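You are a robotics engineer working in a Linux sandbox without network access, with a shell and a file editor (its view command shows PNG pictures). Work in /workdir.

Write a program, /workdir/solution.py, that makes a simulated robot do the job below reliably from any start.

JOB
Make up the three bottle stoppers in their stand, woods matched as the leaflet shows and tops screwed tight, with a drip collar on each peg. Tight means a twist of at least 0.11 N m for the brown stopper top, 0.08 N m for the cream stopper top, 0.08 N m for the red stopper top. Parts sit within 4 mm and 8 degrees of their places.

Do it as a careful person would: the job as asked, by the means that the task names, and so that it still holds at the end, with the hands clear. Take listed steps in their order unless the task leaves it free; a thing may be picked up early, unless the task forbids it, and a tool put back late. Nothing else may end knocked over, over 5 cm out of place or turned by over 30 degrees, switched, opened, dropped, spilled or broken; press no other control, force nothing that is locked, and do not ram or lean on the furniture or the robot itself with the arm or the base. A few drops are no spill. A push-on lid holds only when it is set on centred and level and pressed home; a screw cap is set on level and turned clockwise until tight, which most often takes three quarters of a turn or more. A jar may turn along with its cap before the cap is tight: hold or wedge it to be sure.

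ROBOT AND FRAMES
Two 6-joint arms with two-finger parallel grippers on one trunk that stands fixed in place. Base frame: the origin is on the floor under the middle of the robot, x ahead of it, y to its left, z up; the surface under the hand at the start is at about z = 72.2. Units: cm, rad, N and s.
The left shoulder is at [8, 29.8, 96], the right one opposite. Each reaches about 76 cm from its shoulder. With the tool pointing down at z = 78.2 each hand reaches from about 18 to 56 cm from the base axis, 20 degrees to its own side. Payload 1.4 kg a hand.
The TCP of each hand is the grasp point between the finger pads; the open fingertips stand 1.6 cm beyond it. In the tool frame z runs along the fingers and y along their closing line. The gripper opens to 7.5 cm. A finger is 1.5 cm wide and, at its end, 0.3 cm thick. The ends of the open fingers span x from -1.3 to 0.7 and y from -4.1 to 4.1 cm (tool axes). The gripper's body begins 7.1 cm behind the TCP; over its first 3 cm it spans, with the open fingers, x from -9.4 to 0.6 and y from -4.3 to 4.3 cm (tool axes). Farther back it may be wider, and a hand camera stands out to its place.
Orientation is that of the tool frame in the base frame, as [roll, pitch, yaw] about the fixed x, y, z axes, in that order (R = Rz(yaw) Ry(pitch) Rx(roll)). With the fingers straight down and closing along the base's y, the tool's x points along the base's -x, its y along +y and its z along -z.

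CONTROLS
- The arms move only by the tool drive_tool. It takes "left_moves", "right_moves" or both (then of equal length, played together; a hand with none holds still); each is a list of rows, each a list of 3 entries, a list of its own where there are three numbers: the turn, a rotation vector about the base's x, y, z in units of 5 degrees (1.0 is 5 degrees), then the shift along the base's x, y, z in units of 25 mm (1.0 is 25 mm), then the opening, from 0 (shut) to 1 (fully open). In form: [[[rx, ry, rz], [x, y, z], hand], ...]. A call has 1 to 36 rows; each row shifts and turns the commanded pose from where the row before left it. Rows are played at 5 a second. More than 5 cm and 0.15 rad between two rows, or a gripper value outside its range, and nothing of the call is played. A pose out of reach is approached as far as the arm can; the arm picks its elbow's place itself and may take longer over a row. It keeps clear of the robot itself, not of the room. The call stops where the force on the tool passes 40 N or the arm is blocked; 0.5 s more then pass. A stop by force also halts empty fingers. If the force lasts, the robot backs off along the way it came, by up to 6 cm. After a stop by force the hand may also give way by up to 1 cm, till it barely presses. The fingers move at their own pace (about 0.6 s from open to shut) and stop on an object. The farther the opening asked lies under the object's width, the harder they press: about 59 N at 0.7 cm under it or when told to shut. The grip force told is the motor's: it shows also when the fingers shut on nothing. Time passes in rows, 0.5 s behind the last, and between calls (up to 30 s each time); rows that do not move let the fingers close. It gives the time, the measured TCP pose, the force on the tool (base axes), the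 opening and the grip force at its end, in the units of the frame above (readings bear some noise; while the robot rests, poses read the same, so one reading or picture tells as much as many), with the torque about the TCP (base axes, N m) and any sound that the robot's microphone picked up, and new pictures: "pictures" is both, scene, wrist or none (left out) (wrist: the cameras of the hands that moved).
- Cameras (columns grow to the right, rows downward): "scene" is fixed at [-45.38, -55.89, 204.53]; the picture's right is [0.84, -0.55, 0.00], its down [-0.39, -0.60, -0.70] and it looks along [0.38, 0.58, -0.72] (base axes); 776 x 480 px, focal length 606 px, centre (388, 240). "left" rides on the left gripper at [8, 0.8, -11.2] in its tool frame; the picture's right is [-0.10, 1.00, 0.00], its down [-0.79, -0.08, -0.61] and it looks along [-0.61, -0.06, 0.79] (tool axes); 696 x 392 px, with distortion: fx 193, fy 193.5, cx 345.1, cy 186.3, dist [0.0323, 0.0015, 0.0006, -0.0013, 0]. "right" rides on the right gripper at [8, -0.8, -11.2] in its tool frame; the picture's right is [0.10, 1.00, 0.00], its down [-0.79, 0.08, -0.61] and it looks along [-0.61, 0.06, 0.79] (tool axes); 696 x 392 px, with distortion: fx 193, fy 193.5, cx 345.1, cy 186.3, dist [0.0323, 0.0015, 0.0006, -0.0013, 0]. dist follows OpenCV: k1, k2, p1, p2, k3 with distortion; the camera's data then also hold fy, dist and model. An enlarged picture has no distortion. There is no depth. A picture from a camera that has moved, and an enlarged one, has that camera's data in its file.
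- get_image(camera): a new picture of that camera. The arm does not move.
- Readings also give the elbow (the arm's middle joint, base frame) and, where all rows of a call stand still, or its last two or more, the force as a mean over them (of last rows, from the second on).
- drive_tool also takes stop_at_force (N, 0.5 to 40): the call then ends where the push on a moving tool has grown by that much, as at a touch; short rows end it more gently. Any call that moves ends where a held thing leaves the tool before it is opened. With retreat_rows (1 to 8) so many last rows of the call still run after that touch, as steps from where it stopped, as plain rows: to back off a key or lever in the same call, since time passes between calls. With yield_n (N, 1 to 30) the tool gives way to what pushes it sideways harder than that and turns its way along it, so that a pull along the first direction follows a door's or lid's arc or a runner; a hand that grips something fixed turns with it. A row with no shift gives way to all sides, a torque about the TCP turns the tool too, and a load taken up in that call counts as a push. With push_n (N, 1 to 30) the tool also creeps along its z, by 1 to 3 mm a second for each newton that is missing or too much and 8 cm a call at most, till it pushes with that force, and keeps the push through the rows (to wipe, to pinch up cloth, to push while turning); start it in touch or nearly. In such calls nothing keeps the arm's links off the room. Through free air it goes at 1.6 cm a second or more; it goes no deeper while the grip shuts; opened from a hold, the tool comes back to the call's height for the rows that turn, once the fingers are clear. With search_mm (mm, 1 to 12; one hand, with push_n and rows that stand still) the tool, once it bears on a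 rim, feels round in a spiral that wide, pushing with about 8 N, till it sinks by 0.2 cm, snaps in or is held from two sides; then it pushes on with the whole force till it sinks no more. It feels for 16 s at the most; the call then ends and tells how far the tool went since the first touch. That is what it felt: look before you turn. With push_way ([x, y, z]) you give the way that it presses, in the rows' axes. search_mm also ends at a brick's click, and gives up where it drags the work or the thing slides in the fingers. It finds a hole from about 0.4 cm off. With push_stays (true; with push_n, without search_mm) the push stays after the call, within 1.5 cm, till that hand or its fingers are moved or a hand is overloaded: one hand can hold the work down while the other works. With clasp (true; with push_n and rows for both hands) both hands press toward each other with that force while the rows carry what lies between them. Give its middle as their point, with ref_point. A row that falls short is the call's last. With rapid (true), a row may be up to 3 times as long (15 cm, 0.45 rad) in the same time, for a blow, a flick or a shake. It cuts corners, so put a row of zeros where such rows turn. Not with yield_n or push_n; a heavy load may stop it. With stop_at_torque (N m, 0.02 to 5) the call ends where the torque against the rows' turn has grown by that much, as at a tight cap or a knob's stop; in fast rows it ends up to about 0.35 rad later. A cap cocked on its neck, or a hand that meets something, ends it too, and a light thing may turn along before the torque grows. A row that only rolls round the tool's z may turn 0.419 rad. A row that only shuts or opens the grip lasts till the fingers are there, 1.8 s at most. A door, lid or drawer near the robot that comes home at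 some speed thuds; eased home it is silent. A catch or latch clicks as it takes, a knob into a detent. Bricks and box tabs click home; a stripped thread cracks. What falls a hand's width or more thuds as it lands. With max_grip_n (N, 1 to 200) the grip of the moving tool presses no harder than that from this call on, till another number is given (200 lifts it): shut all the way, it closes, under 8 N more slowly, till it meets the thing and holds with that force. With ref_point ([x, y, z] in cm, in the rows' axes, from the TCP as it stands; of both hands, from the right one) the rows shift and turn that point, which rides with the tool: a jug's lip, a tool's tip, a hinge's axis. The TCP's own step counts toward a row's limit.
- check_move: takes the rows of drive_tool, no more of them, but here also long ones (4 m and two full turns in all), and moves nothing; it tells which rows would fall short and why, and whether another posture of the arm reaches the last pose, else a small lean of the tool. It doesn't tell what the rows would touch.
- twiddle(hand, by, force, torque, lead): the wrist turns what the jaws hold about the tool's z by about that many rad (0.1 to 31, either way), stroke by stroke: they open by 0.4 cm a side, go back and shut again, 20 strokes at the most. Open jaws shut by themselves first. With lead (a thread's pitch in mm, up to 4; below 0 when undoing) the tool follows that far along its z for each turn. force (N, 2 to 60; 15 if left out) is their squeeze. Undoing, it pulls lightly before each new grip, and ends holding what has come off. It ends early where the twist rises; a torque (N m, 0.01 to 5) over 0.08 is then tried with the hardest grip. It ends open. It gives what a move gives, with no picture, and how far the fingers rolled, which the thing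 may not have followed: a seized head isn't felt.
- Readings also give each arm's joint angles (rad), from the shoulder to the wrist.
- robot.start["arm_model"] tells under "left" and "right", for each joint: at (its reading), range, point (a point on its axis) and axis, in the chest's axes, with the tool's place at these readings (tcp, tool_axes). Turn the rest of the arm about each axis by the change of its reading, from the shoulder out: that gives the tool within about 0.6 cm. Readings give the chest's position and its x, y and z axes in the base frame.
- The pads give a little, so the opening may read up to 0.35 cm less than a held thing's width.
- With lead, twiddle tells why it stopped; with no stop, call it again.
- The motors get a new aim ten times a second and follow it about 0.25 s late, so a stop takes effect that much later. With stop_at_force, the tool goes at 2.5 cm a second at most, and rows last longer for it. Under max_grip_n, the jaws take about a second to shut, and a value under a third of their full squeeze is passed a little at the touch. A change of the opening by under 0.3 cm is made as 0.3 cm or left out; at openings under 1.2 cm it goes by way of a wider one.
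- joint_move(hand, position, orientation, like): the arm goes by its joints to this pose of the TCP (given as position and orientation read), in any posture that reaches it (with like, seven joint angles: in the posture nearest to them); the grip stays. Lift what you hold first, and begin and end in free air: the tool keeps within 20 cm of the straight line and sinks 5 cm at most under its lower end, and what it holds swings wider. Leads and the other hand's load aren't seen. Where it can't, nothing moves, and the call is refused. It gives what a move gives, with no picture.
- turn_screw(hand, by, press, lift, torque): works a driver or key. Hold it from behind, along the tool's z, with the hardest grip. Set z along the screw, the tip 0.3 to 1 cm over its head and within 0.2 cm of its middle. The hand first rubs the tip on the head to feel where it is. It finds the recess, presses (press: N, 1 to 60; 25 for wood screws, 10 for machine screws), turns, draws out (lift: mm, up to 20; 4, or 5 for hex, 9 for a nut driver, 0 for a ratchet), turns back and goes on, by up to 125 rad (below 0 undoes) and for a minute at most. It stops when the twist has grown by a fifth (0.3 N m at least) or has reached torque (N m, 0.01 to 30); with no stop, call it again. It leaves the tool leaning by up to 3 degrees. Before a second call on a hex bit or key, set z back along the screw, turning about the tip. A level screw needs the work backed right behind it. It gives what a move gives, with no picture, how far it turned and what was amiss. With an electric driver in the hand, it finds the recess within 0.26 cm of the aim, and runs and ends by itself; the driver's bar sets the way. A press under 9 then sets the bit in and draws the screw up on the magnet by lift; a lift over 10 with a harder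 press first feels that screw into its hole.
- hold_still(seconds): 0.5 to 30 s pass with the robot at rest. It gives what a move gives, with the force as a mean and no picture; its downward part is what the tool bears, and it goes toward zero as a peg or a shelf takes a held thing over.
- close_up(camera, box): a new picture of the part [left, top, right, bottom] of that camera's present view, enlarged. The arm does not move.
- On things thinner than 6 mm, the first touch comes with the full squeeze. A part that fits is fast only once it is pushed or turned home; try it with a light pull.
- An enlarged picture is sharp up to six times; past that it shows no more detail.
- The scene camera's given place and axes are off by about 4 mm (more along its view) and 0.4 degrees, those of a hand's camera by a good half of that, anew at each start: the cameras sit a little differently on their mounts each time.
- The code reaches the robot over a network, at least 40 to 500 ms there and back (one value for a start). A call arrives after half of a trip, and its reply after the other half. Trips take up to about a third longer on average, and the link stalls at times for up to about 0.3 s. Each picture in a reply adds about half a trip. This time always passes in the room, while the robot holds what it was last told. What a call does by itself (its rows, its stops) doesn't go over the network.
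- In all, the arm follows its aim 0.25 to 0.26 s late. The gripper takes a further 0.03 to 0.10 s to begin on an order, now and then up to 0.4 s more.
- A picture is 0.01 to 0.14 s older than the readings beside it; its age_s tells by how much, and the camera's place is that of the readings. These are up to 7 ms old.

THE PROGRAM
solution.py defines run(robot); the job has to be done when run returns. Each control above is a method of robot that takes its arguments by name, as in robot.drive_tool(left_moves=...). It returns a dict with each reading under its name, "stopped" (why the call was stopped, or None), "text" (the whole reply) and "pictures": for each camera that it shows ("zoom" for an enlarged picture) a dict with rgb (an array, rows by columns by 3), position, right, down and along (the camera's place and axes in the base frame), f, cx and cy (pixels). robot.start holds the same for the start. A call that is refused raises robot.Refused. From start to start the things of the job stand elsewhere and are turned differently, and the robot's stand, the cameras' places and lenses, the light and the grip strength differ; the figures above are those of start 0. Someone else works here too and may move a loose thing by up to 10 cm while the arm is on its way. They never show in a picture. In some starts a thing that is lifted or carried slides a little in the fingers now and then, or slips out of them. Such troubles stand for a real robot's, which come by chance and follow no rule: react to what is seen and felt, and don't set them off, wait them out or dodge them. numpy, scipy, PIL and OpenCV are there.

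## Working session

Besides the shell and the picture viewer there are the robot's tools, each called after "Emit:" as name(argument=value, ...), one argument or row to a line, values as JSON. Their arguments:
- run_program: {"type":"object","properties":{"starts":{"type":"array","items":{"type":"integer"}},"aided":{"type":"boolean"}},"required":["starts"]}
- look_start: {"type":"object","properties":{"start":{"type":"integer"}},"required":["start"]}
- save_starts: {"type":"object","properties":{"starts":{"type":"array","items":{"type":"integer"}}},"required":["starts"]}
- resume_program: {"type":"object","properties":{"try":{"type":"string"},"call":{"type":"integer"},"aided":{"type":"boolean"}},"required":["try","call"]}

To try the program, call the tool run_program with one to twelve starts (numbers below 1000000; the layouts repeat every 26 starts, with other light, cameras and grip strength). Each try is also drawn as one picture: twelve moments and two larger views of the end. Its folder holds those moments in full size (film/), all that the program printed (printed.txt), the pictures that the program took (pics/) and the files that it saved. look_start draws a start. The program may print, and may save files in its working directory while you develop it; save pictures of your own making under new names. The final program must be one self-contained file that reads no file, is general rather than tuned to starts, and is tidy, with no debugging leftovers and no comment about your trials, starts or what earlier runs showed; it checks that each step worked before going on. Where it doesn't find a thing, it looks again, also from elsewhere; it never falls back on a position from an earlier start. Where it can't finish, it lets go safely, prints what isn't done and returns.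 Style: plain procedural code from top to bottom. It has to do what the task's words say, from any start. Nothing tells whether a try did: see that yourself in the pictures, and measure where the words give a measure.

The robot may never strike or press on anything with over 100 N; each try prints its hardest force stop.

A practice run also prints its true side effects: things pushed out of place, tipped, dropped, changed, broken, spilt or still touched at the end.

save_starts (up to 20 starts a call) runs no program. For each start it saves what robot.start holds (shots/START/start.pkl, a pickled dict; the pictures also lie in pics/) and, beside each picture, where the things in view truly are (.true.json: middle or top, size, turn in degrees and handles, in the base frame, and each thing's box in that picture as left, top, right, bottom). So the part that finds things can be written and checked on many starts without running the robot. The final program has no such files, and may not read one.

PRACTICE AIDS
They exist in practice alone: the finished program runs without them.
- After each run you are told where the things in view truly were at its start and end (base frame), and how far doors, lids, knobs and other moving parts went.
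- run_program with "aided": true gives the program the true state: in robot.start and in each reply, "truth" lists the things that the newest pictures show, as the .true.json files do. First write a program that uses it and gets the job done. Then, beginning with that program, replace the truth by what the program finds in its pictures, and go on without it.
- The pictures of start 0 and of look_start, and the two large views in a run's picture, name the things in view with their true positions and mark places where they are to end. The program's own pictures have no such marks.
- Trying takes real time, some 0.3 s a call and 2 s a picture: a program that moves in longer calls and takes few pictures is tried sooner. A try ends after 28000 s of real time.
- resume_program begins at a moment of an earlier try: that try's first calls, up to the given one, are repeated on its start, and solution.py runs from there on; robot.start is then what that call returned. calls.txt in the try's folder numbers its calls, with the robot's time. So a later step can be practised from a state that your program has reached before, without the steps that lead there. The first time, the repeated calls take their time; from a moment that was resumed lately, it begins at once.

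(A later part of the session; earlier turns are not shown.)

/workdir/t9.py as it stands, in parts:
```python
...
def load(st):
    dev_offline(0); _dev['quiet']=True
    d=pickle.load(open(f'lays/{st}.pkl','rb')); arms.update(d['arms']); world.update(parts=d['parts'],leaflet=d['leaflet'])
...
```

```bash
cd /workdir && cat src/c_parts.py src/c_search.py
```

```text
# ---------------------------------------------------------------- the look of a part

def distance_table(profile):
    """The distance to a solid of revolution, by height (from -8) and radius, in steps of a millimetre."""
    corners = np.float32(np.add(profile, (0, 8)))
    return np.array([[-cv2.pointPolygonTest(corners, (r / 10, z / 10), True) for r in range(90)] for z in range(240)])


def outline_table(profile, bands):
    """Where a solid may show edges: rows of radius, height and normals along its sides, and round its rims."""
    corners = np.array(profile, float)
    steps = np.roll(corners, -1, 0) - corners
    normals = unit(steps[:, ::-1] * (1, -1))
    sides, rims = [], []
    for corner, step, before, after in zip(corners, steps, np.roll(normals, 1, 0), normals):
        count = round(np.linalg.norm(step) / 0.3) if after[0] > 0.15 else 0
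        sides += [(*corner + step * (i + 0.5) / count, *after, way) for i in range(count) for way in (-1, 1)]
        circles = [(corner, before, before @ after < 0.8)] if corner[0] > 0 else []
        circles += [(corner + step * (z - corner[1]) / step[1], after, True) for z in bands if 0 < z - corner[1] < step[1]]
        for place, normal, sharp in circles:
            count = round(place[0] * 2 * math.pi / 0.33)
            rims += [(*place, *normal, *after, sharp, 2 * math.pi * (i + 0.5) / count) for i in range(count)]
    return np.array(sides), np.array(rims)


DISTANCES = {shape: distance_table(profile) for shape, profile in PROFILES.items()}
OUTLINES = {shape: outline_table(profile, CONE_BANDS if kind(shape) in ('cone', 'stopper') else ())
            for shape, profile in PROFILES.items()}


def local_distance(points, shape):
    rows = np.clip(np.rint(points[..., 2] * 10) + 80, 0, 239).astype(int)
    return DISTANCES[shape][rows, np.minimum(np.rint(np.hypot(points[..., 0], points[..., 1]) * 10), 89).astype(int)]


def part_distance(points, shape, pose):
    return local_distance((points - pose[0]) @ pose[1], shape)


def length(shape):
    return max(z for _, z in PROFILES[shape])


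def middle(shape, pose):
    return pose[0] + pose[1][..., 2] * length(shape) / 2


def reversed_pose(shape, pose):
    return compose(pose, (length(shape) * UP, about_x(math.pi)))


def round_axis(radius, height, angle):
    return np.stack(np.broadcast_arrays(radius * np.cos(angle), radius * np.sin(angle), height), -1)


def skin(shape):
    """Points all round a part, in its own frame."""
    return np.vstack([round_axis(r, z, np.arange(12) * math.pi / 6) for r, z in PROFILES[shape] if r > 0])


def outline(shape, pose, origin):
    """The points and tangents of a part's edges as seen from origin, and which of them it does not hide itself."""
    sides, rims = OUTLINES[shape]
    eye = ((origin - pose[0])[..., None, :] @ pose[1])
    far, bearing, high = np.hypot(eye[..., 0], eye[..., 1]) + 1e-6, np.arctan2(eye[..., 1], eye[..., 0]), eye[..., 2]
    r, z, out, up, way = sides.T
    graze = (out * r + up * (z - high)) / (out * far)
    angle = bearing + way * np.arccos(np.clip(graze, -1, 1))
    points, tangents, shown = [round_axis(r, z, angle)], [round_axis(-up, out, angle)], [np.abs(graze) < 1]
    r, z, out, up, next_out, next_up, sharp, angle = rims.T
    one, two = [a * (far * np.cos(angle) - r) + b * (high - z) > 0 for a, b in ((out, up), (next_out, next_up))]
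    points.append(round_axis(r, z, bearing + angle))
    tangents.append(round_axis(1, 0, bearing + angle + math.pi / 2))
    shown.append((one != two) | (one & (sharp > 0)))
    points, shown = np.concatenate(points, -2), np.concatenate(shown, -1)
    back = unit(eye - points)
    for step in (0.25, 0.5, 0.9, 1.4, 2.0, 2.7, 3.5, 4.5, 5.5):
        shown &= local_distance(points + step * back, shape) > -0.06
    axes = np.swapaxes(pose[1], -1, -2)
    return pose[0][..., None, :] + points @ axes, np.concatenate(tangents, -2) @ axes, shown


def hidden_by(others, points, origin):
    """Which points lie behind any of the other things, given as shape and pose."""
    hidden = np.zeros(len(points), bool)
    back = unit(origin - points)
    for shape, pose in others:
        nearest = ((middle(shape, pose) - points) * back).sum(1)
        steps = np.maximum(nearest[:, None] + np.arange(-4, 4.1, 0.4), 0.3)
        hidden |= (part_distance(points[:, None] + steps[..., None] * back[:, None], shape, pose) < 0.03).any(1)
    return hidden


def fit_edges(edges_of, pose, views, doubt, spans):
    """Moves a thing from its expected pose till its edges fit the pictures, searching so many cm to either side.

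    Each of several pictures may be a little off. Tells the pose, the share of edges met and their number.
    """
    expected, slips = pose, np.zeros((len(views), 3))
    stiffness = np.eye(6 + slips.size) / (0.07 if len(views) > 1 else 1e-3) ** 2
    stiffness[:6, :6] = np.linalg.inv(doubt)
    share, count = 0.0, 0
    for span in spans:
        slopes, rows = [], []
        for i, view in enumerate(views):
            points, tangents = edges_of(shifted(pose, slips[i]), view)
            if len(points) < 8:
                continue
            pixels, normals = edge_normals(view, points, tangents)
            across = ((project(view, points + 1e-3 * np.eye(3)[:, None]) - pixels) * normals).sum(2).T / 1e-3
            scale = np.linalg.norm(across, axis=1)
            offsets, strength = find_edges(view, pixels, normals, max(span * np.median(scale), 1.5))
            noise = np.hypot(0.4, 0.012 * scale)
            slopes.append(np.c_[across, np.cross(points - pose[0], across), np.kron(np.eye(len(views))[i], across)]
                          / noise[:, None])
            rows.append(np.c_[offsets / noise, np.clip(strength / 6 - 0.3, 0, 1), np.maximum(span * scale, 1.5) / noise])
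        if not rows:
            break
        offsets, trust, width = np.vstack(rows).T
        change, _, rest = robust_step(np.vstack(slopes), offsets, 0.3 * trust, 0.3 * width, stiffness,
                                      np.r_[difference(pose, expected), -slips.ravel()])
        pose, slips = nudged(pose, change), slips + change[6:].reshape(-1, 3)
        share, count = (trust * np.exp(-(rest / 2) ** 2)).mean(), len(rest)
    return pose, share, count


def fit_part(shape, pose, views, doubt, spans=(0.5, 0.5, 0.4, 0.3, 0.25, 0.2, 0.15, 0.15), others=()):
    """Fits a part to the pictures; the doubt is about its middle, and the others may hide some of it."""
    to_foot = -length(shape) / 2 * UP, np.eye(3)
    others = [other for other in others if np.linalg.norm(other[1][0] - pose[0]) < 12]

    def edges_of(centre, view):
        points, tangents, shown = outline(shape, compose(centre, to_foot), view['eye'][0])
        shown &= in_sight(view, points) & ~hidden_by(others, points, view['eye'][0])
        return points[shown], tangents[shown]

    centre, share, count = fit_edges(edges_of, (middle(shape, pose), pose[1]), views, doubt, spans)
    return compose(centre, to_foot), share, count
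# ---------------------------------------------------------------- finding the parts

# The ways that each shape may lie: the tilt of its axis, and into how many headings that is split.
POSTURES = {'cone': ((0, 1), (64, 30), (77, 30), (91, 30)), 'ring': ((0, 1), (36, 10), (65, 12), (90, 16)),
            'collar': ((0, 1), (26, 10), (60, 12), (90, 16)), 'red top': ((0, 1), (80, 14), (105, 14), (180, 1)),
            'brown top': ((0, 1), (72, 18), (100, 18)), 'cream top': ((0, 1), (70, 14), (90, 18), (110, 14))}
POSTURES.update({shape: ((75, 45), (84, 45)) for shape in TOP_HEIGHTS})

# The woods and the steel against the grey board: logarithms of red to green, green to blue and brightness.
COLOURS = {'red': (0.72, 0.18, -0.45), 'brown': (0.3, 0.2, -0.57), 'cream': (0.06, 0.11, 0.35), 'steel': (0.03, 0.0, -0.2)}
COLOUR_SPREADS = {'red': (0.13, 0.1, 0.2), 'brown': (0.06, 0.08, 0.2), 'cream': (0.04, 0.05, 0.22), 'steel': (0.06, 0.07, 0.4)}


def known_things(but=()):
    """The shapes and poses of the pegs and of the parts whose places are known."""
    return ([('peg', on_stand(y, STAND[1][2])) for y in PEGS.values()]
            + [(part['shape'], part['pose']) for part in world['parts']
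               if part['pose'] is not None and not any(part is other for other in but)])


def gradients(view, blur):
    """The products of a picture's gradients across and down, relative to its brightness."""
    if blur not in view['gradients']:
        soft = cv2.GaussianBlur(view['smooth'], (0, 0), blur)
        gain = 100 / (50 + soft.mean(2, keepdims=True)) * math.hypot(blur, 1.1) / 8
        across, down = cv2.Sobel(soft, -1, 1, 0) * gain, cv2.Sobel(soft, -1, 0, 1) * gain
        view['gradients'][blur] = np.dstack([(across * across).sum(2), (across * down).sum(2), (down * down).sum(2)])
    return view['gradients'][blur]


def search_on_table(score, centre, spread):
    """The x, y and turn within the spread round a centre that get the best score."""
    draws = np.random.default_rng(0).uniform(-1, 1, (9000, 3))
    trials = centre + draws * spread
    for count, shrink in ((12, 0.1), (6, 0.03), (3, 0.01)):
        best = trials[np.argsort(-score(trials))[:count]]
        trials = (best[:, None] + draws[:150] * spread * shrink).reshape(-1, 3)
    scores = score(trials)
    return trials[scores.argmax()], scores.max()


def find_leaflet(views):
    """Finds the leaflet's easel as the white sheet behind the board."""
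    rim = [(way, z) for way in (-1, 1) for z in np.arange(1, 20, 2.0) / 15 - 1] + [(y, -1) for y in np.arange(-0.95, 1, 0.1)]
    inner, outer = [np.array([(0, y * (21.06 + out), 15 + z * (15 + out)) for y, z in rim]) for out in (-0.5, 0.5)]
    views = [view for view in views if in_picture(view, np.array([[27, y, 1.0] for y in range(-20, 21, 5)])).sum() > 2]

    def frames(trials):
        return trials * (1, 1, 0) + (TABLE + 0.63) * UP, about_z(trials[..., 2]) @ about_y(LEAFLET_LEAN)

    def score(trials):
        places, axes = frames(trials)
        total = np.zeros(len(trials))
        for view in views:
            pixels = [project(view, places[:, None] + points @ np.swapaxes(axes, 1, 2)) for points in (inner, outer)]
            white, beside = [sample(view['smooth'], p)[..., 2] for p in pixels]
            free = in_frame(view, pixels[0]) & in_frame(view, pixels[1])
            total += (np.clip((white - beside) / (white + beside + 40), -0.15, 0.15) * free).sum(1)
        return total

    best, merit = search_on_table(score, np.array([26.0, 0, 0]), np.array([9, 22, 0.45]))
    dev_log('leaflet', best, merit, len(views))  #dev
    if merit > 3:
        world['leaflet'] = frames(best)


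def busy_pixels(view, known):
    """Where a picture shows edges that no known thing accounts for, and where it can't tell."""
    tensor = gradients(view, 0.7)
    busy = np.clip(np.sqrt(tensor[..., 0] + tensor[..., 2]) / 8 - 0.6, 0, 1)
    edges = visible_edges(view, np.vstack([BOARD_EDGES, stand_edges(), box_edges(RACK, 1.0, True),
                                           placed_edges(box_edges(STAND, 1.0, True), world['stand'])]))
    for a, b in zip(*[np.int32(np.rint(project(view, edges[:, :3] + way * edges[:, 3:6]))) for way in (-0.55, 0.55)]):
        cv2.line(busy, a, b, 0, 5)
    covered = view['blocked'].copy()
    solids = [pose[0] + skin(shape) @ pose[1].T for shape, pose in known]
    if world['leaflet'] is not None:
        sheet = np.array([(0, y, z) for y in np.linspace(-21.3, 21.3, 9) for z in (-0.9, 5, 10, 15)])
        solids.append(world['leaflet'][0] + sheet @ world['leaflet'][1].T)
    for points in solids:
        ahead = points[unit(points - view['eye'][0]) @ view['eye'][1][:, 2] > 0.3]
        if len(ahead) > 2:
            cv2.fillConvexPoly(covered, cv2.convexHull(np.int32(np.rint(project(view, ahead)))), 255)
    busy[cv2.dilate(covered, np.ones((7, 7), np.uint8)) > 0] = 0
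    return busy, covered


def busy_spots(views, known):
    """Places on the board and the table where the pictures agree on something lying or standing, the surest first."""
    grid = np.stack(np.meshgrid(np.arange(-18.5, 32, 0.25), np.arange(-52, 58, 0.25), [0.0], indexing='ij'), -1)[:, :, 0]
    grid[..., 2] = surface_height(grid)
    total, weight = np.zeros((2, 3) + grid.shape[:2])
    for view in views:
        busy, covered = busy_pixels(view, known)
        for level, height in enumerate((1.3, 3.5, 6.3)):
            points = grid + height * UP
            pixels, far = project(view, points), np.linalg.norm(points - view['eye'][0], axis=-1)
            seen = np.float32(in_sight(view, points) & (far < 55) & (sample(covered, pixels) == 0))
            shown = cv2.GaussianBlur(seen, (0, 0), 5)
            density = cv2.GaussianBlur(sample(busy, pixels) * seen, (0, 0), 5) / (shown + 0.01) * 25 / far
            trust = shown ** 3 * (25 / far) ** 2
            total[level] += trust * np.log(1 + density / 0.02)
            weight[level] += trust
    low, half_way, high = total / (weight + 0.2)
    vote = np.float32(np.maximum(low, 1.1 * np.minimum(half_way, high)))
    vote -= 0.8 * np.maximum(*[cv2.morphologyEx(vote, cv2.MORPH_OPEN, np.ones(line, np.uint8)) for line in ((1, 99), (99, 1))])
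    world['vote'] = vote  #dev
    peaks = (vote == cv2.dilate(vote, np.ones((13, 13), np.uint8))) & (vote > 0.5)
    return list(grid[peaks][np.argsort(-vote[peaks])] + 1.4 * UP)


def best_views(views, point, count):
    """The sharpest pictures of a place, each from another side."""
    around = point + np.array([[0, 0, 0], [2, 0, 0], [-2, 0, 0], [0, 2, 0], [0, -2, 0], [0, 0, 3]])
    merits = [in_sight(view, around).mean() ** 3 * view['focal'][0] / np.linalg.norm(view['eye'][0] - point) for view in views]
    chosen = []
    for i in np.argsort(merits)[::-1]:
        if merits[i] > 1 and all(np.linalg.norm(views[i]['eye'][0] - other['eye'][0]) > 2 for other in chosen):
            chosen.append(views[i])
    return chosen[:count]


def likely_poses(shape, spot, views, count):
    """The resting poses round a spot in which a shape lays its edges on the strongest gradients, with their scores."""
    axes = np.array([about_z(2 * math.pi * i / ways) @ about_y(math.radians(tilt))
                     for tilt, ways in POSTURES[shape] for i in range(ways)])
    half = axes[:, :, 2] * length(shape) / 2
    reach_out = max(2.0, 0.38 * length(shape))
    steps = np.array([(x, y, 0.0) for x in np.arange(-reach_out, reach_out + 0.1, 0.4)
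                      for y in np.arange(-reach_out, reach_out + 0.1, 0.4) if math.hypot(x, y) < reach_out + 0.2])
    hull = skin(shape)[::2] @ np.swapaxes(axes, 1, 2) - half[:, None]
    centres = spot * (1, 1, 0) + steps + np.zeros((len(axes), 1, 1))
    centres[..., 2] = (surface_height(centres[:, :, None] + hull[:, None], 0.3) - hull[:, None, :, 2]).max(-1)
    usual = np.median(centres, 1)
    scores = np.zeros(centres.shape[:2])
    for view in views:
        points, tangents, shown = outline(shape, (usual - half, axes), view['eye'][0])
        which = np.nonzero(shown & in_sight(view, points) & (np.arange(shown.shape[1]) % 2 == 0))
        pixels, normals = edge_normals(view, points[which], tangents[which])
        shifts = project(view, centres) - project(view, usual)[:, None]
        blur = float(np.clip(round(0.13 * view['focal'][0] / np.linalg.norm(view['eye'][0] - spot)), 1, 8))
        tensor = sample(gradients(view, blur), np.float32(pixels)[:, None] + np.float32(shifts)[which[0]])
        x, y = np.float32(normals.T)[:, :, None]
        across = tensor[..., 0] * x * x + 2 * tensor[..., 1] * x * y + tensor[..., 2] * y * y
        strength = np.sqrt(np.maximum(3 * across - 2 * (tensor[..., 0] + tensor[..., 2]), 0))
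        scores += np.float32(which[0] == np.arange(len(axes))[:, None]) @ (strength / (strength + 7) - 0.3)
    best = []
    for i in np.argsort(-scores.max(1)):
        if len(best) < count and all(angle_between(axes[i, :, 2], pose[1][:, 2]) > 40 for _, pose in best):
            best.append((scores[i].max(), (centres[i, scores[i].argmax()] - half[i], axes[i])))
    return best


def colour_of(shape, pose, views):
    """The colour of a part's outer faces that look up, against the board's grey."""
    corners = np.array(PROFILES[shape], float)
    steps = np.roll(corners, -1, 0) - corners
    angles = np.arange(16) * math.pi / 8
    faces = [(corner + step * share, unit(step[::-1] * (1, -1))) for corner, step in zip(corners, steps)
             for share in (0.35, 0.65) if step[1] >= 0 and np.linalg.norm(step) > 0.5]
    points = pose[0] + np.vstack([round_axis(*place, angles) for place, _ in faces]) @ pose[1].T
    normals = np.vstack([round_axis(*normal, angles) for _, normal in faces]) @ pose[1].T
    colours = []
    for view in views:
        good = ((unit(view['eye'][0] - points) * normals).sum(1) > 0.35) & in_sight(view, points)
        good &= normals[:, 2] > min(0.4, normals[good, 2].max(initial=0) - 0.1)
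        if good.sum() > 4 and board_grey(view) is not None:
            red, green, blue = np.log((np.median(sample(view['smooth'], project(view, points[good])), 0) + 3)
                                      / board_grey(view))
            colours.append((red - green, green - blue, (red + green + blue) / 3))
    return np.median(colours, 0) if colours else None


def colour_miss(colour, wood):
    return 3.0 if colour is None else float(np.linalg.norm((colour - COLOURS[wood]) / COLOUR_SPREADS[wood]))


LOOSE = np.diag([0.5, 0.5, 0.3, 0.2, 0.2, 0.2]) ** 2
ENOUGH = {'cone': 0.32, 'ring': 0.45, 'top': 0.45, 'stopper': 0.32, 'collar': 0.45}


def candidates(views, wanted, known, spots):
    """Fitted parts of the wanted kinds at the spots, the most convincing first."""
    found = []
    for spot in spots:
        near = best_views(views, spot, 4)
        guesses = [(score, shape, pose) for shape in sorted({shape for shape, _ in wanted})
                   for score, pose in likely_poses(shape, spot, near, 3)] if len(near) > 1 else []
        for score, shape, pose in guesses:
            if score <= max(0.0, 0.25 * max(guess[0] for guess in guesses)):
                continue
            pose, share, count = fit_part(shape, pose, near, LOOSE, others=known)
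            colour = colour_of(shape, pose, near)
            for wood in {wood for kind, wood in wanted if kind == shape}:
                miss = 0.0 if kind(shape) == 'stopper' else colour_miss(colour, wood)
                merit = share * min(1.0, count / 120) - 0.07 * max(0.0, miss - 2) - 0.005 * miss
                found.append((merit - ENOUGH[kind(shape)], shape, wood, pose))
    return sorted(found, key=lambda fit: -fit[0])


def rests_freely(shape, pose):
    """Whether a part at this pose lies on something and sinks into nothing."""
    points = np.vstack([pose[0] + skin(shape) @ pose[1].T, middle(shape, pose)])
    gap = furniture_distance(points).min()
    for other, place in known_things():
        gap = min(gap, part_distance(points, other, place).min())
        if np.linalg.norm(middle(other, place) - middle(shape, pose)) < 1.4:
            return False
    return -0.45 < gap < 0.5


def lost_parts():
    return [part for part in world['parts'] if part['pose'] is None and all(arm['held'] is not part for arm in arms.values())]


def recognise(views, spots):
    """Gives the lost parts the poses of what is found at the spots."""
    wanted = [(part['shape'], part['wood']) for part in lost_parts()]
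    for merit, shape, wood, pose in candidates(views, wanted, known_things(), spots):
        takers = [part for part in lost_parts() if (part['shape'], part['wood']) == (shape, wood)]
        if merit > 0 and takers and rests_freely(shape, pose):
            takers[0]['pose'] = pose
            dev_log('found', wood, shape, middle(shape, pose), 'axis', pose[1][:, 2], 'merit', merit)  #dev
```

```bash
cd /workdir && cat src/b_vision.py
```

```text
# ---------------------------------------------------------------- cameras

def make_view(picture):
    u, _, v = np.linalg.svd(np.array([picture['right'], picture['down'], picture['along']], float).T)
    return dict(eye=(np.array(picture['position'], float), u @ v), rgb=picture['rgb'],
                focal=np.array([picture['f'], picture.get('fy', picture['f'])]),
                centre=np.array([picture['cx'], picture['cy']]), lens=np.array(picture.get('dist', [0.0] * 5)),
                smooth=cv2.GaussianBlur(picture['rgb'].astype(np.float32), (0, 0), 0.8),
                blocked=np.zeros(picture['rgb'].shape[:2], np.uint8), gradients={}, enlarged=False)


def bend_rays(view, x, y):
    k1, k2, p1, p2 = view['lens'][:4]
    r2 = x * x + y * y
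    gain = 1 + k1 * r2 + k2 * r2 * r2
    return x * gain + 2 * p1 * x * y + p2 * (r2 + 2 * x * x), y * gain + p1 * (r2 + 2 * y * y) + 2 * p2 * x * y


def project(view, points, eye=None):
    position, axes = eye or view['eye']
    local = (points - position) @ axes
    depth = np.maximum(local[..., 2], 0.25 * np.linalg.norm(local, axis=-1))
    return np.stack(bend_rays(view, local[..., 0] / depth, local[..., 1] / depth), -1) * view['focal'] + view['centre']


def rays(view, pixels):
    goal = (pixels - view['centre']) / view['focal']
    flat = goal.copy()
    for _ in range(12):
        flat += 0.7 * (goal - np.stack(bend_rays(view, flat[..., 0], flat[..., 1]), -1))
    return unit(np.concatenate([flat, np.ones_like(flat[..., :1])], -1) @ view['eye'][1].T)


def sample(image, pixels):
    flat = pixels.reshape(-1, 2).astype(np.float32)
    rows = np.resize(flat, (len(flat) // 512 + 1, 512, 2)) if len(flat) else np.zeros((1, 512, 2), np.float32)
    values = cv2.remap(image, rows[..., 0], rows[..., 1], cv2.INTER_LINEAR, borderMode=cv2.BORDER_REPLICATE)
    return values.reshape(-1, *image.shape[2:])[:len(flat)].reshape(*pixels.shape[:-1], *image.shape[2:])


def in_frame(view, pixels):
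    high, wide = view['blocked'].shape
    inside = (pixels > 3).all(-1) & (pixels < (wide - 4, high - 4)).all(-1)
    return inside & (sample(view['blocked'], pixels) == 0)


def in_picture(view, points):
    return in_frame(view, project(view, points))


def behind_box(origin, points, box):
    with np.errstate(divide='ignore', invalid='ignore'):
        a, b = (box[0] + 0.05 - origin) / (points - origin), (box[1] - 0.05 - origin) / (points - origin)
    enter, leave = np.minimum(a, b).max(-1), np.maximum(a, b).min(-1)
    return (enter < leave) & (enter < 0.995) & (leave > 0)


def in_sight(view, points):
    """Which points the picture shows, with the hand, the board, the rack and the stand in the way."""
    origin = view['eye'][0]
    hidden = behind_box(origin, points, RACK) | behind_box(origin, points, BOARD)
    return in_picture(view, points) & ~hidden & ~behind_box(in_stand_axes(origin), in_stand_axes(points), STAND)


def hand_view(hand, picture):
    """A hand camera's picture, placed by the arm's model, with the pixels that the gripper covers marked."""
    view = make_view(picture)
    arm = arms[hand]
    view.update(hand=hand, q=arm['q'], given=view['eye'], width=arm['width'], reading=arm['reading'],
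                tool=tool_pose(hand))
    view['eye'] = expected_eye(hand, arm['q'], view['given'])[0]
    half = arm['width'] / 2
    solids = [list(itertools.product((1.6, -9.4), (-6.3, 6.3), (-5.7, -9.0))),
              list(itertools.product((1.0, -8.0), (-4.5, 4.5), (-9.0, -14.0)))]
    for side in (-1, 1):
        solids.append([(x, side * (half + out), z) for x, z, thick in
                       ((0.9, 1.8, 0.5), (-0.7, 1.8, 0.5), (0.9, -4.5, 2.6), (0.9, -6.0, 2.6), (-9.4, -4.2, 1.0))
                       for out in (-0.05, thick)])
    for corners in solids:
        pixels = project(view, view['tool'][0] + np.array(corners) @ view['tool'][1].T)
        cv2.fillConvexPoly(view['blocked'], cv2.convexHull(np.round(pixels).astype(np.int32)), 255)
    return view


def photograph(hand):
    return hand_view(hand, call('get_image', camera=hand)['pictures'][hand])


def board_grey(view):
    if 'grey' not in view:
        points = np.array([(x, y, 0.0) for x in np.arange(-15, 15.1, 1.5) for y in np.arange(-39, 39.1, 1.5)])
        seen = sample(view['smooth'], project(view, points[in_sight(view, points)]))
        view['grey'] = np.median(seen, 0) if len(seen) > 40 else None
    return view['grey']


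def close_up(view, point, radius):
    """An enlarged picture round a point, taken from where the view was taken."""
    size = np.array(view['blocked'].shape[::-1], float)
    half = size / size[1] * np.clip(1.15 * radius * view['focal'][0] / np.linalg.norm(point - view['eye'][0])
                                    / (unit(point - view['eye'][0]) @ view['eye'][1][:, 2]) ** 2, size[1] / 12, size[1] / 3)
    centre = np.clip(project(view, point), half, size - half)
    box = [int(round(v)) for v in (*(centre - half), *(centre + half))]
    zoom = hand_view(view['hand'], call('close_up', camera=view['hand'], box=box)['pictures']['zoom'])
    return dict(zoom, grey=board_grey(view), enlarged=True)


# ---------------------------------------------------------------- edges

def edge_normals(view, points, tangents):
    pixels = project(view, points)
    along = unit(project(view, points + 0.02 * tangents) - pixels)
    return pixels, np.stack([along[:, 1], -along[:, 0]], -1)


def find_edges(view, pixels, normals, span):
    """How far along each normal the likeliest edge lies within span pixels, and how strong it is."""
    offsets = np.arange(-math.ceil(span) - 1, math.ceil(span) + 1.1, 0.5)
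    along = np.stack([-normals[:, 1], normals[:, 0]], -1)[:, None]
    line = pixels[:, None] + offsets[None, :, None] * normals[:, None]
    profile = sum(sample(view['smooth'], line + k * along) for k in (-1.5, 0, 1.5)) / 3
    steep = np.linalg.norm(profile[:, 2:] - profile[:, :-2], axis=2) * 100 / (50 + profile[:, 1:-1].mean(2))
    before, here, after = steep[:, :-2], steep[:, 1:-1], steep[:, 2:]
    offsets = offsets[2:-2]
    merit = np.minimum(here, 25) * (here >= before) * (here > after) * np.exp(-(offsets / span) ** 2)
    pick = np.arange(len(pixels)), merit.argmax(1)
    finer = 0.25 * (before[pick] - after[pick]) / np.minimum(before[pick] - 2 * here[pick] + after[pick], -1e-6)
    return offsets[pick[1]] + np.clip(finer, -0.5, 0.5), here[pick] * (merit[pick] > 0)


def robust_step(slopes, offsets, trust, scale, stiffness, pull):
    """The change that moves a model onto its edges, heeding strays little, and what the edges tell of it."""
    change = np.zeros(len(pull))
    for _ in range(5):
        weight = trust / (1 + ((offsets - slopes @ change) / scale) ** 2)
        information = slopes.T @ (slopes * weight[:, None])
        change = np.linalg.solve(information + stiffness, slopes.T @ (weight * offsets) + stiffness @ pull)
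    return change, information, offsets - slopes @ change


def box_edges(box, step, with_foot=False):
    """Rows of point, tangent and the two faces' normals along the edges of a box."""
    rows = []
    for axis, ends in itertools.product(range(3), itertools.product((0, 1), repeat=2)):
        across = [i for i in range(3) if i != axis]
        if across[1] == 2 and ends[1] == 0 and not with_foot:
            continue
        count = max(1, int((box[1][axis] - box[0][axis]) / step))
        for share in (np.arange(count) + 0.5) / count:
            point = box[0] + share * (box[1] - box[0])
            point[across] = [box[end][i] for i, end in zip(across, ends)]
            rows.append(np.r_[point, np.eye(3)[axis], np.ravel([np.eye(3)[i] * (2 * e - 1) for i, e in zip(across, ends)])])
    return np.array(rows)


def hole_edges(centre, radius):
    return np.array([np.r_[centre + radius * direction(a, 90), direction(a + 90, 90), UP, UP] for a in range(0, 360, 24)])


BOARD_EDGES = np.vstack([box_edges(BOARD, 1.0), box_edges(RACK, 0.8)]
                        + [hole_edges(np.array([x, 22.5, 4.0]), 0.98) for x in (-7, 0, 7)])
STAND_EDGES = np.vstack([box_edges(STAND, 0.6)] + [hole_edges(np.array([0, y, 4.2]), 0.95) for y in HOLES.values()])


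def placed_edges(edges, pose):
    edges = (edges.reshape(-1, 3) @ pose[1].T).reshape(-1, 12)
    edges[:, :3] += pose[0]
    return edges


def stand_edges():
    return placed_edges(STAND_EDGES, world['stand'])


def visible_edges(view, edges):
    back = unit(view['eye'][0] - edges[:, :3])
    facing = np.maximum((back * edges[:, 6:9]).sum(1), (back * edges[:, 9:]).sum(1))
    return edges[(facing > 0.05) & in_sight(view, edges[:, :3])]


def track(view, spans, expected, doubt):
    """Moves the view's eye till the furniture fits the picture; tells the number and share of edges met."""
    everything = np.vstack([BOARD_EDGES, stand_edges()])
    stiffness = np.linalg.inv(doubt)
    for span in spans:
        edges = visible_edges(view, everything)
        if len(edges) < 25:
            return 0, 0.0, None
        pixels, normals = edge_normals(view, edges[:, :3], edges[:, 3:6])
        offsets, strength = find_edges(view, pixels, normals, span)
        moved = project(view, edges[:, :3], nudged_eyes(view['eye'], 1e-4 * np.eye(6)))
        slopes = ((moved - pixels) * normals).sum(2).T / 1e-4
        change, information, rest = robust_step(slopes, offsets, 1.0 * (strength > 4), 0.17 * span, stiffness,
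                                                difference(view['eye'], expected))
        view['eye'] = nudged(view['eye'], change)
    met = (strength > 4) & (np.abs(rest) < 0.7)
    return met.sum(), met.mean(), information + np.diag([0.1] * 3 + [10] * 3)


def nudged_eyes(eye, changes):
    return eye[0] + changes[:, None, :3], rotation(changes[:, 3:]) @ eye[1]


def best_changes(view, changes, blur, count):
    """Those changes of the camera's pose that lay the furniture's edges on the strongest gradients."""
    soft = cv2.GaussianBlur(view['smooth'], (0, 0), blur) * blur
    free = cv2.erode(np.uint8(view['blocked'] == 0), np.ones((5, 5), np.uint8), borderValue=0)[..., None]
    edges = np.vstack([BOARD_EDGES, stand_edges()])[::2]
    eyes = nudged_eyes(view['eye'], changes)
    pixels = project(view, edges[:, :3], eyes)
    along = unit(project(view, edges[:, :3] + 0.02 * edges[:, 3:6], eyes) - pixels)
    across = (sample(cv2.Sobel(soft, -1, 1, 0) * free, pixels) * along[..., 1:]
              - sample(cv2.Sobel(soft, -1, 0, 1) * free, pixels) * along[..., :1])
    back = eyes[0] - edges[:, :3]
    front = np.maximum((back * edges[:, 6:9]).sum(2), (back * edges[:, 9:]).sum(2)) > 0
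    scores = (np.minimum(np.linalg.norm(across, axis=2), 120) * front).sum(1)
    return changes[np.argsort(scores)[::-1][:count]]


def scatter(doubt, count):
    """Changes that cover a covariance, the first of them zero."""
    draws = np.random.default_rng(0).standard_normal((count, len(doubt)))
    draws[0] = 0
    return draws @ np.linalg.cholesky(doubt).T


def sight(view):
    """Measures where a hand's picture was taken from and refines the arm's model with it."""
    hand = view['hand']
    expected, slopes = expected_eye(hand, view['q'], view['given'])
    doubt = slopes @ arms[hand]['doubt'] @ slopes.T + np.diag([0.12 ** 2] * 3 + [0.005 ** 2] * 3)
    blur = np.sqrt(np.trace(doubt[:3, :3]) + 400 * np.trace(doubt[3:, 3:]))
    view['eye'] = expected
    starts, spans = np.zeros((1, 6)), (5, 3, 2, 2)
    if blur > 0.6:
        starts, spans = scatter(doubt, 800), (12, 8, 8, 6, 5, 4, 3, 2, 2)
        if blur > 8:
            shifts = [np.r_[x, y, 0, 0, 0, yaw] for x in np.arange(-16, 16.1, 2) for y in np.arange(-20, 20.1, 2)
                      for yaw in (-0.1, 0, 0.1)]
            leans = scatter(np.diag([0.5, 0.5, 0.5, 0.04, 0.04, 0.04]) ** 2, 60)
            leans[:, :3] += np.cross(leans[:, 3:], [0, 0, expected[0][2]] - 0.7 * expected[0][2] * expected[1][:, 2] * (1, 1, 0))
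            starts = (best_changes(view, np.array(shifts), 6, 50)[:, None] + leans).reshape(-1, 6)
        starts = np.vstack([np.zeros(6), best_changes(view, starts, 3, 4 if blur <= 8 else 10)])
    trials = []
    for start in starts:
        view['eye'] = nudged(expected, start)
        trials.append((*track(view, spans, expected, doubt), view['eye']))
    count, share, information, seen = max(trials, key=lambda trial: trial[0] * trial[1])
    miss = difference(expected, seen)
    good = count > (120 if blur > 2 else 40) and share > 0.6 and miss @ np.linalg.solve(doubt, miss) < 30
    dev_log('sight', hand, good, round(blur, 2), count, round(share, 2), miss * [1, 1, 1, 57, 57, 57], miss @ np.linalg.solve(doubt, miss))  #dev
    if good:
        arms[hand]['sightings'] = arms[hand]['sightings'][-59:] + [(view['q'], view['given'], seen, information)]
        calibrate(hand)
    view['eye'] = expected_eye(hand, view['q'], view['given'])[0]
    view['tool'] = compose(correction(hand, view['q']), view['reading'])
    return good


def measure_mount(hand, views):
    """Finds how the camera sits on the hand from the dark fingertips, against the brightest of the pictures."""
    bright = np.max([view['smooth'].max(2) for view in views], 0)
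    view = views[0]
    eye = compose(inverse(view['reading']), view['given'])
    tips = np.array([[0.65, side * (view['width'] / 2 + 0.17), 1.57] for side in (-1, 1)])
    seen = []
    for pixel in project(view, tips, eye):
        patch = sample(bright, pixel + np.stack(np.meshgrid(np.arange(-18, 18, 0.25), np.arange(-14, 22, 0.25)), -1))
        low, high = np.percentile(patch, (3, 60))
        labels = cv2.connectedComponents(np.uint8(patch < (low + high) / 2))[1]
        rows, columns = np.nonzero((labels > 0) & np.isin(labels, labels[-1]))
        if high < low + 40 or len(rows) == 0 or rows.min() == 0:
            return
        seen.append(pixel + (columns[rows < rows.min() + 12].mean() / 4 - 18, rows.min() / 4 - 14))
    mount = np.zeros(3)
    for _ in range(3):
        pixels = project(view, tips, shifted(eye, mount))
        slopes = np.array([(project(view, tips, shifted(eye, mount + 0.01 * e)) - pixels).ravel() / 0.01 for e in np.eye(3)])
        mount += np.linalg.lstsq(slopes.T, (seen - pixels).ravel(), rcond=None)[0]
    dev_log('mount', hand, mount, (seen - pixels).ravel(), arms[hand]['errors'][6, :3])  #dev
    if np.linalg.norm(mount) < 1.0:
        arms[hand].update(mount=mount, mount_spread=np.full(3, 0.04))
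        calibrate(hand)
```

```bash
cd /workdir && tail -40 runs/025_start13/log.txt | cut -c1-330; echo; tail -12 runs/023_start13/log.txt | cut -c1-330; ls runs/025_start13 runs/023_start13; tail -25 runs/025_start13/calls.txt | cut -c1-200
```

```text
[152 184s] sight right True 0.29 172 0.76 [-0.07 -0.01  0.01 -0.01  0.03 -0.05] 0.37
[153 184s] hold red top 0.63 70 slid [-0.13  0.07  0.14] [ 0.07 -1.02 -0.04] err [ 0.1   0.25 -0.17] tilt 0.8/0 ray [ 0.61  0.55 -0.57]
[153 184s] seating 0.18 h50 l29 detour 20.0
[155 188s] sight right True 0.28 283 0.79 [ 0.   -0.06  0.04 -0.12  0.16 -0.03] 0.8
[156 188s] hold red top 0.66 70 slid [0.03 0.01 0.05] [-0.07  0.23  0.04] err [-0.03  0.1  -0.06] tilt 0.4/1 ray [ 0.5   0.64 -0.58]
[156 188s]   stand 0.85 120 [ 0.03  0.06 -0.01  0.05  0.06 -0.05]
[157 188s]   entry 0.54 22 [-0.08  0.09  0.04] nominal [-0.05  0.15  0.02]
[159 190s] sight right True 0.28 277 0.79 [ 0.01 -0.01  0.04 -0.11  0.09 -0.04] 0.36
[160 190s] hold red top 0.66 70 slid [-0.03 -0.02 -0.02] [ 0.04  0.03 -0.02] err [-0.04  0.06 -0.01] tilt 0.1/1 ray [ 0.5   0.64 -0.58]
[160 190s]   stand 0.84 119 [ 0.01  0.04 -0.01  0.04  0.07 -0.07]
[161 190s]   entry 0.6 22 [-0.08  0.08  0.03] nominal [-0.06  0.11  0.01]
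[162 191s]   steer 0.9 [-0.13 -0.02 -0.63] -> [-0.2  -0.07 -0.25]
[163 192s]   steer 0.5 [-0.2  -0.07 -0.65] -> [-0.06 -0.02  0.21]
[163 192s] peck 0 from [-0.06 -0.02  0.29]
[164 193s]    at [ 0.13  0.02 -0.82]
[166 198s] stroke 70 [ 0.1  -0.03 -0.88]
[169 201s] sight right True 0.29 200 0.89 [-0.05  0.06  0.06  0.03  0.28  0.18] 1.81
[170 201s] LIFTED? [np.float64(0.625329950983054), np.float64(0.4919041127356381)] err [ 0.18 -0.14 -0.17] tilt 0.3/1
[170 201s] meeting [ 44.  10. 110. -60.  90.] 0.44 0.49
[172 206s] MEET right h-65 l-69 c40 0.44
[173 206s] sight right True 0.33 132 0.71 [-0.02  0.03  0.02  0.17  0.09 -0.14] 0.59
[174 206s] hold loose red stopper 0.61 198 slid [-0.03  0.02 -0.03] [-0.06  0.45  0.03] err [ 0.08 -0.2   0.03] tilt 90.7/90 ray [ 0.03  0.89 -0.46]
[176 211s] sight left False 0.36 0 0.0 [0. 0. 0. 0. 0. 0.] 0.0
[177 211s]   seen 0.52 210 [-0.04  0.78 -0.17  0.    0.    0.  ] err [ 0.04  0.58 -0.16] tilt 90.9/90
[180 215s]   steer 0 [-0.07 -0.   -0.08] -> [-0.05  0.05 -0.09]
[181 288s]   call twiddle {'hand': 'left', 'by': 3, 'force': 20, 'lead': 1.5}  fingers rolled: 0.559|strokes: 3
[181 288s]    took 73.2 moved [0.51 0.53 0.27] [-0.01  0.01  2.05] [ 0.28 -0.11  2.62 -0.9   0.71 -2.01] 7.51 holder [ 0.01 -0.09  0.04 -0.   -0.   -0.  ]
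[182 288s]    apart 7.2 26.0 -154.0
[183 353s]   call twiddle {'hand': 'left', 'by': 3, 'force': 20}  fingers rolled: 0.035|strokes: 2
[183 353s]    took 65.3 moved [0.75 0.36 0.72] [-0.05 -0.02  2.11] [ 0.29 -0.04  2.63 -1.04  0.72 -2.03] 7.48 holder [ 0.05 -0.11  0.03 -0.01 -0.   -0.  ]
[184 353s]    apart 7.16 26.0 -155.0
[185 420s]   call twiddle {'hand': 'left', 'by': 6, 'force': 40, 'torque': 0.25} STOPPED fingers rolled: 0.017|strokes: 1|stopped: the grip shut on nothing
[185 420s]    took 67.0 moved [1.15 0.26 0.1 ] [-0.09 -0.06  2.16] [ 0.27  0.02  2.67 -1.21  0.69 -2.02] 1.76 holder [ 0.15 -0.17 -0.01 -0.01 -0.01 -0.01]
[186 420s]    apart 7.16 27.0 -155.0
[187 500s]   call twiddle {'hand': 'left', 'by': 6, 'force': 40, 'torque': 0.25, 'lead': 1.5}  fingers rolled: 0.052|strokes: 3
[187 500s]    took 79.9 moved [ 1.66  0.4  -1.29] [-0.13 -0.1   2.23] [ 0.22  0.11  2.71 -1.42  0.63 -2.02] 7.45 holder [ 0.14 -0.14 -0.01 -0.01 -0.01 -0.01]
[188 500s]    apart 7.21 28.0 -155.0
[189 590s]   call twiddle {'hand': 'left', 'by': 8, 'force': 15, 'torque': 0.25, 'lead': 1.5} STOPPED fingers rolled: 0.035|strokes: 3|stopped: the arm has no room for the strokes
[189 590s]    took 89.8 moved [1.3  0.54 1.04] [-0.15 -0.13  2.24] [ 0.28  0.19  2.64 -1.46  0.68 -2.02] 2.4 holder [ 0.15 -0.14  0.02 -0.01 -0.01 -0.01]
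[190 590s]    apart 7.22 27.0 -156.0

[230 329s]   entry 0.5 59 [-0.04  0.07  0.15] nominal [-0.03  0.04  0.09]
[232 330s] sight right True 0.28 135 0.64 [ 0.03  0.11  0.   -0.03  0.17  0.09] 1.26
[233 330s] hold red collar 0.59 115 slid [ 0.1  -0.11 -0.08] [-0.08 -0.13  0.04] err [0.06 0.07 0.03] tilt 0.5/1 ray [ 0.09  0.82 -0.57]
[233 330s]   stand 0.91 58 [ 0.02  0.   -0.06  0.1   0.   -0.08]
[234 330s]   entry 0.63 38 [-0.04  0.09  0.14] nominal [-0.03  0.08  0.06]
[235 332s]   steer 0.9 [ 0.01 -0.04 -0.17] -> [-0.08  0.14 -0.14]
[236 333s]   steer 0.5 [-0.08  0.14 -0.54] -> [-0.21  0.07 -0.21]
[238 335s] peck 0 from [ 0.02 -0.01  0.68]
[239 336s]    at [ 0.08 -0.09 -1.02]
[240 337s]   home [ 0.08 -0.06 -2.3 ] -0.0
[243 340s] sight right True 0.28 181 0.72 [ 0.04  0.03 -0.01 -0.11  0.11  0.01] 0.5
[244 340s] SEATED? red collar right 0.53 121 [-0.03  0.06  0.14] 0.84 err [ 0.  -0.1  0. ] tilt 0.0/0
runs/023_start13:
calls.txt
film
film.png
log.txt
pics
printed.txt
s0149_ring.pkl
s0177_lifted.pkl
s0186_meet.pkl
s0196_tight.pkl
s0216_stopper.pkl
solution.py
z0115_confirm.jpg
z0122_hold.jpg
z0125_hold.jpg
z0126_entry.jpg
z0129_hold.jpg
z0130_entry.jpg
z0149_seated.jpg
z0153_confirm.jpg
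z0160_hold.jpg
z0163_hold.jpg
z0164_entry.jpg
z0167_hold.jpg
z0168_entry.jpg
z0177_lifted.jpg
z0181_hold.jpg
z0184_meet.jpg
z0189_twiddled.jpg
z0191_twiddled.jpg
z0196_hold.jpg
z0199_hold.jpg
z0200_entry.jpg
z0203_hold.jpg
z0204_entry.jpg
z0216_seated.jpg
z0219_confirm.jpg
z0226_hold.jpg
z0229_hold.jpg
z0230_entry.jpg
z0233_hold.jpg
z0234_entry.jpg
z0244_seated.jpg

runs/025_start13:
calls.txt
film
film.png
log.txt
pics
printed.txt
s0180_meet.pkl
solution.py
z0115_confirm.jpg
z0122_hold.jpg
z0125_hold.jpg
z0126_entry.jpg
z0129_hold.jpg
z0130_entry.jpg
z0142_seated.jpg
z0146_confirm.jpg
z0153_hold.jpg
z0156_hold.jpg
z0157_entry.jpg
z0160_hold.jpg
z0161_entry.jpg
z0170_lifted.jpg
z0174_hold.jpg
z0177_meet.jpg
166 198.0 s drive_tool
167 198.9 s drive_tool
168 200.8 s drive_tool
169 200.9 s get_image
170 201.2 s close_up
171 202.9 s drive_tool
172 206.2 s drive_tool
173 206.4 s get_image
174 206.7 s close_up
175 210.9 s drive_tool
176 211.1 s get_image
177 211.3 s close_up
178 212.9 s drive_tool
179 214.0 s drive_tool
180 214.9 s drive_tool
181 288.1 s twiddle
182 288.2 s get_image
183 353.4 s twiddle
184 353.6 s get_image
185 420.4 s twiddle
186 420.5 s get_image
187 500.3 s twiddle
188 500.5 s get_image
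189 590.1 s twiddle
190 590.2 s get_image
```

```bash
cd /workdir && cat runs/025_start13/printed.txt | tail -30 | cut -c1-400; python -c "
import json
for t in json.load(open('shots/13/pics/000_scene.true.json')) if 0 else []: print(t)
"; ls shots/13 shots/13/pics; cat shots/13/pics/*scene.true.json | head -c 3500
```

```text
shots/13:
pics
start.pkl

shots/13/pics:
000_left.json
000_left.png
000_left.true.json
000_right.json
000_right.png
000_right.true.json
000_scene.json
000_scene.png
000_scene.true.json
{"time_s": 0.0, "things": [{"name": "steel stopper cone", "centre": [41.6, 23.4, 77.3], "size": [2.5, 2.5, 7.9], "yaw": -37.0, "tilt": 0, "foot_top_z": [73.4, 81.3], "box": [453, 251, 461, 271]}, {"name": "cream spacer ring", "centre": [46.5, 39.2, 74.2], "size": [3.2, 3.0, 1.6], "yaw": -34.0, "tilt": 0, "foot_top_z": [73.4, 75.0], "box": [442, 233, 452, 242]}, {"name": "steel stopper cone", "centre": [63.3, 39.4, 77.3], "size": [2.5, 2.5, 7.9], "yaw": 112.0, "tilt": 0, "foot_top_z": [73.4, 81.3], "box": [487, 208, 494, 227]}, {"name": "red spacer ring", "centre": [45.3, 31.9, 74.2], "size": [3.2, 3.0, 1.6], "yaw": -161.0, "tilt": 0, "foot_top_z": [73.4, 75.0], "box": [449, 246, 459, 252]}, {"name": "steel stopper cone", "centre": [62.4, 30.9, 77.3], "size": [2.5, 2.5, 7.9], "yaw": 127.0, "tilt": 0, "foot_top_z": [73.4, 81.3], "box": [497, 222, 505, 242]}, {"name": "brown spacer ring", "centre": [36.3, 28.6, 74.2], "size": [3.2, 3.0, 1.6], "yaw": 106.0, "tilt": 0, "foot_top_z": [73.4, 75.0], "box": [429, 259, 439, 269]}, {"name": "wide drip collar", "centre": [41.9, -1.7, 74.4], "size": [4.8, 4.8, 2.0], "yaw": -120.0, "tilt": 0, "foot_top_z": [73.4, 75.4], "box": [490, 311, 507, 327]}, {"name": "wide drip collar", "centre": [57.0, -30.9, 74.4], "size": [4.8, 4.8, 2.0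], "yaw": -156.0, "tilt": 0, "foot_top_z": [73.4, 75.4], "box": [595, 364, 614, 381]}, {"name": "brown stopper top", "centre": [37.5, -31.9, 75.1], "size": [3.6, 3.6, 4.4], "yaw": -164.0, "tilt": 78, "foot_top_z": [72.6, 77.6], "box": [539, 390, 553, 409]}, {"name": "cream stopper top", "centre": [37.8, -23.3, 75.1], "size": [3.4, 3.4, 4.9], "yaw": 76.0, "tilt": 90, "foot_top_z": [72.8, 77.4], "box": [519, 368, 539, 381]}, {"name": "red stopper top", "centre": [42.0, -15.1, 75.2], "size": [3.4, 3.4, 3.7], "yaw": -74.0, "tilt": 0, "foot_top_z": [73.4, 77.1], "box": [518, 340, 531, 356]}]}
```

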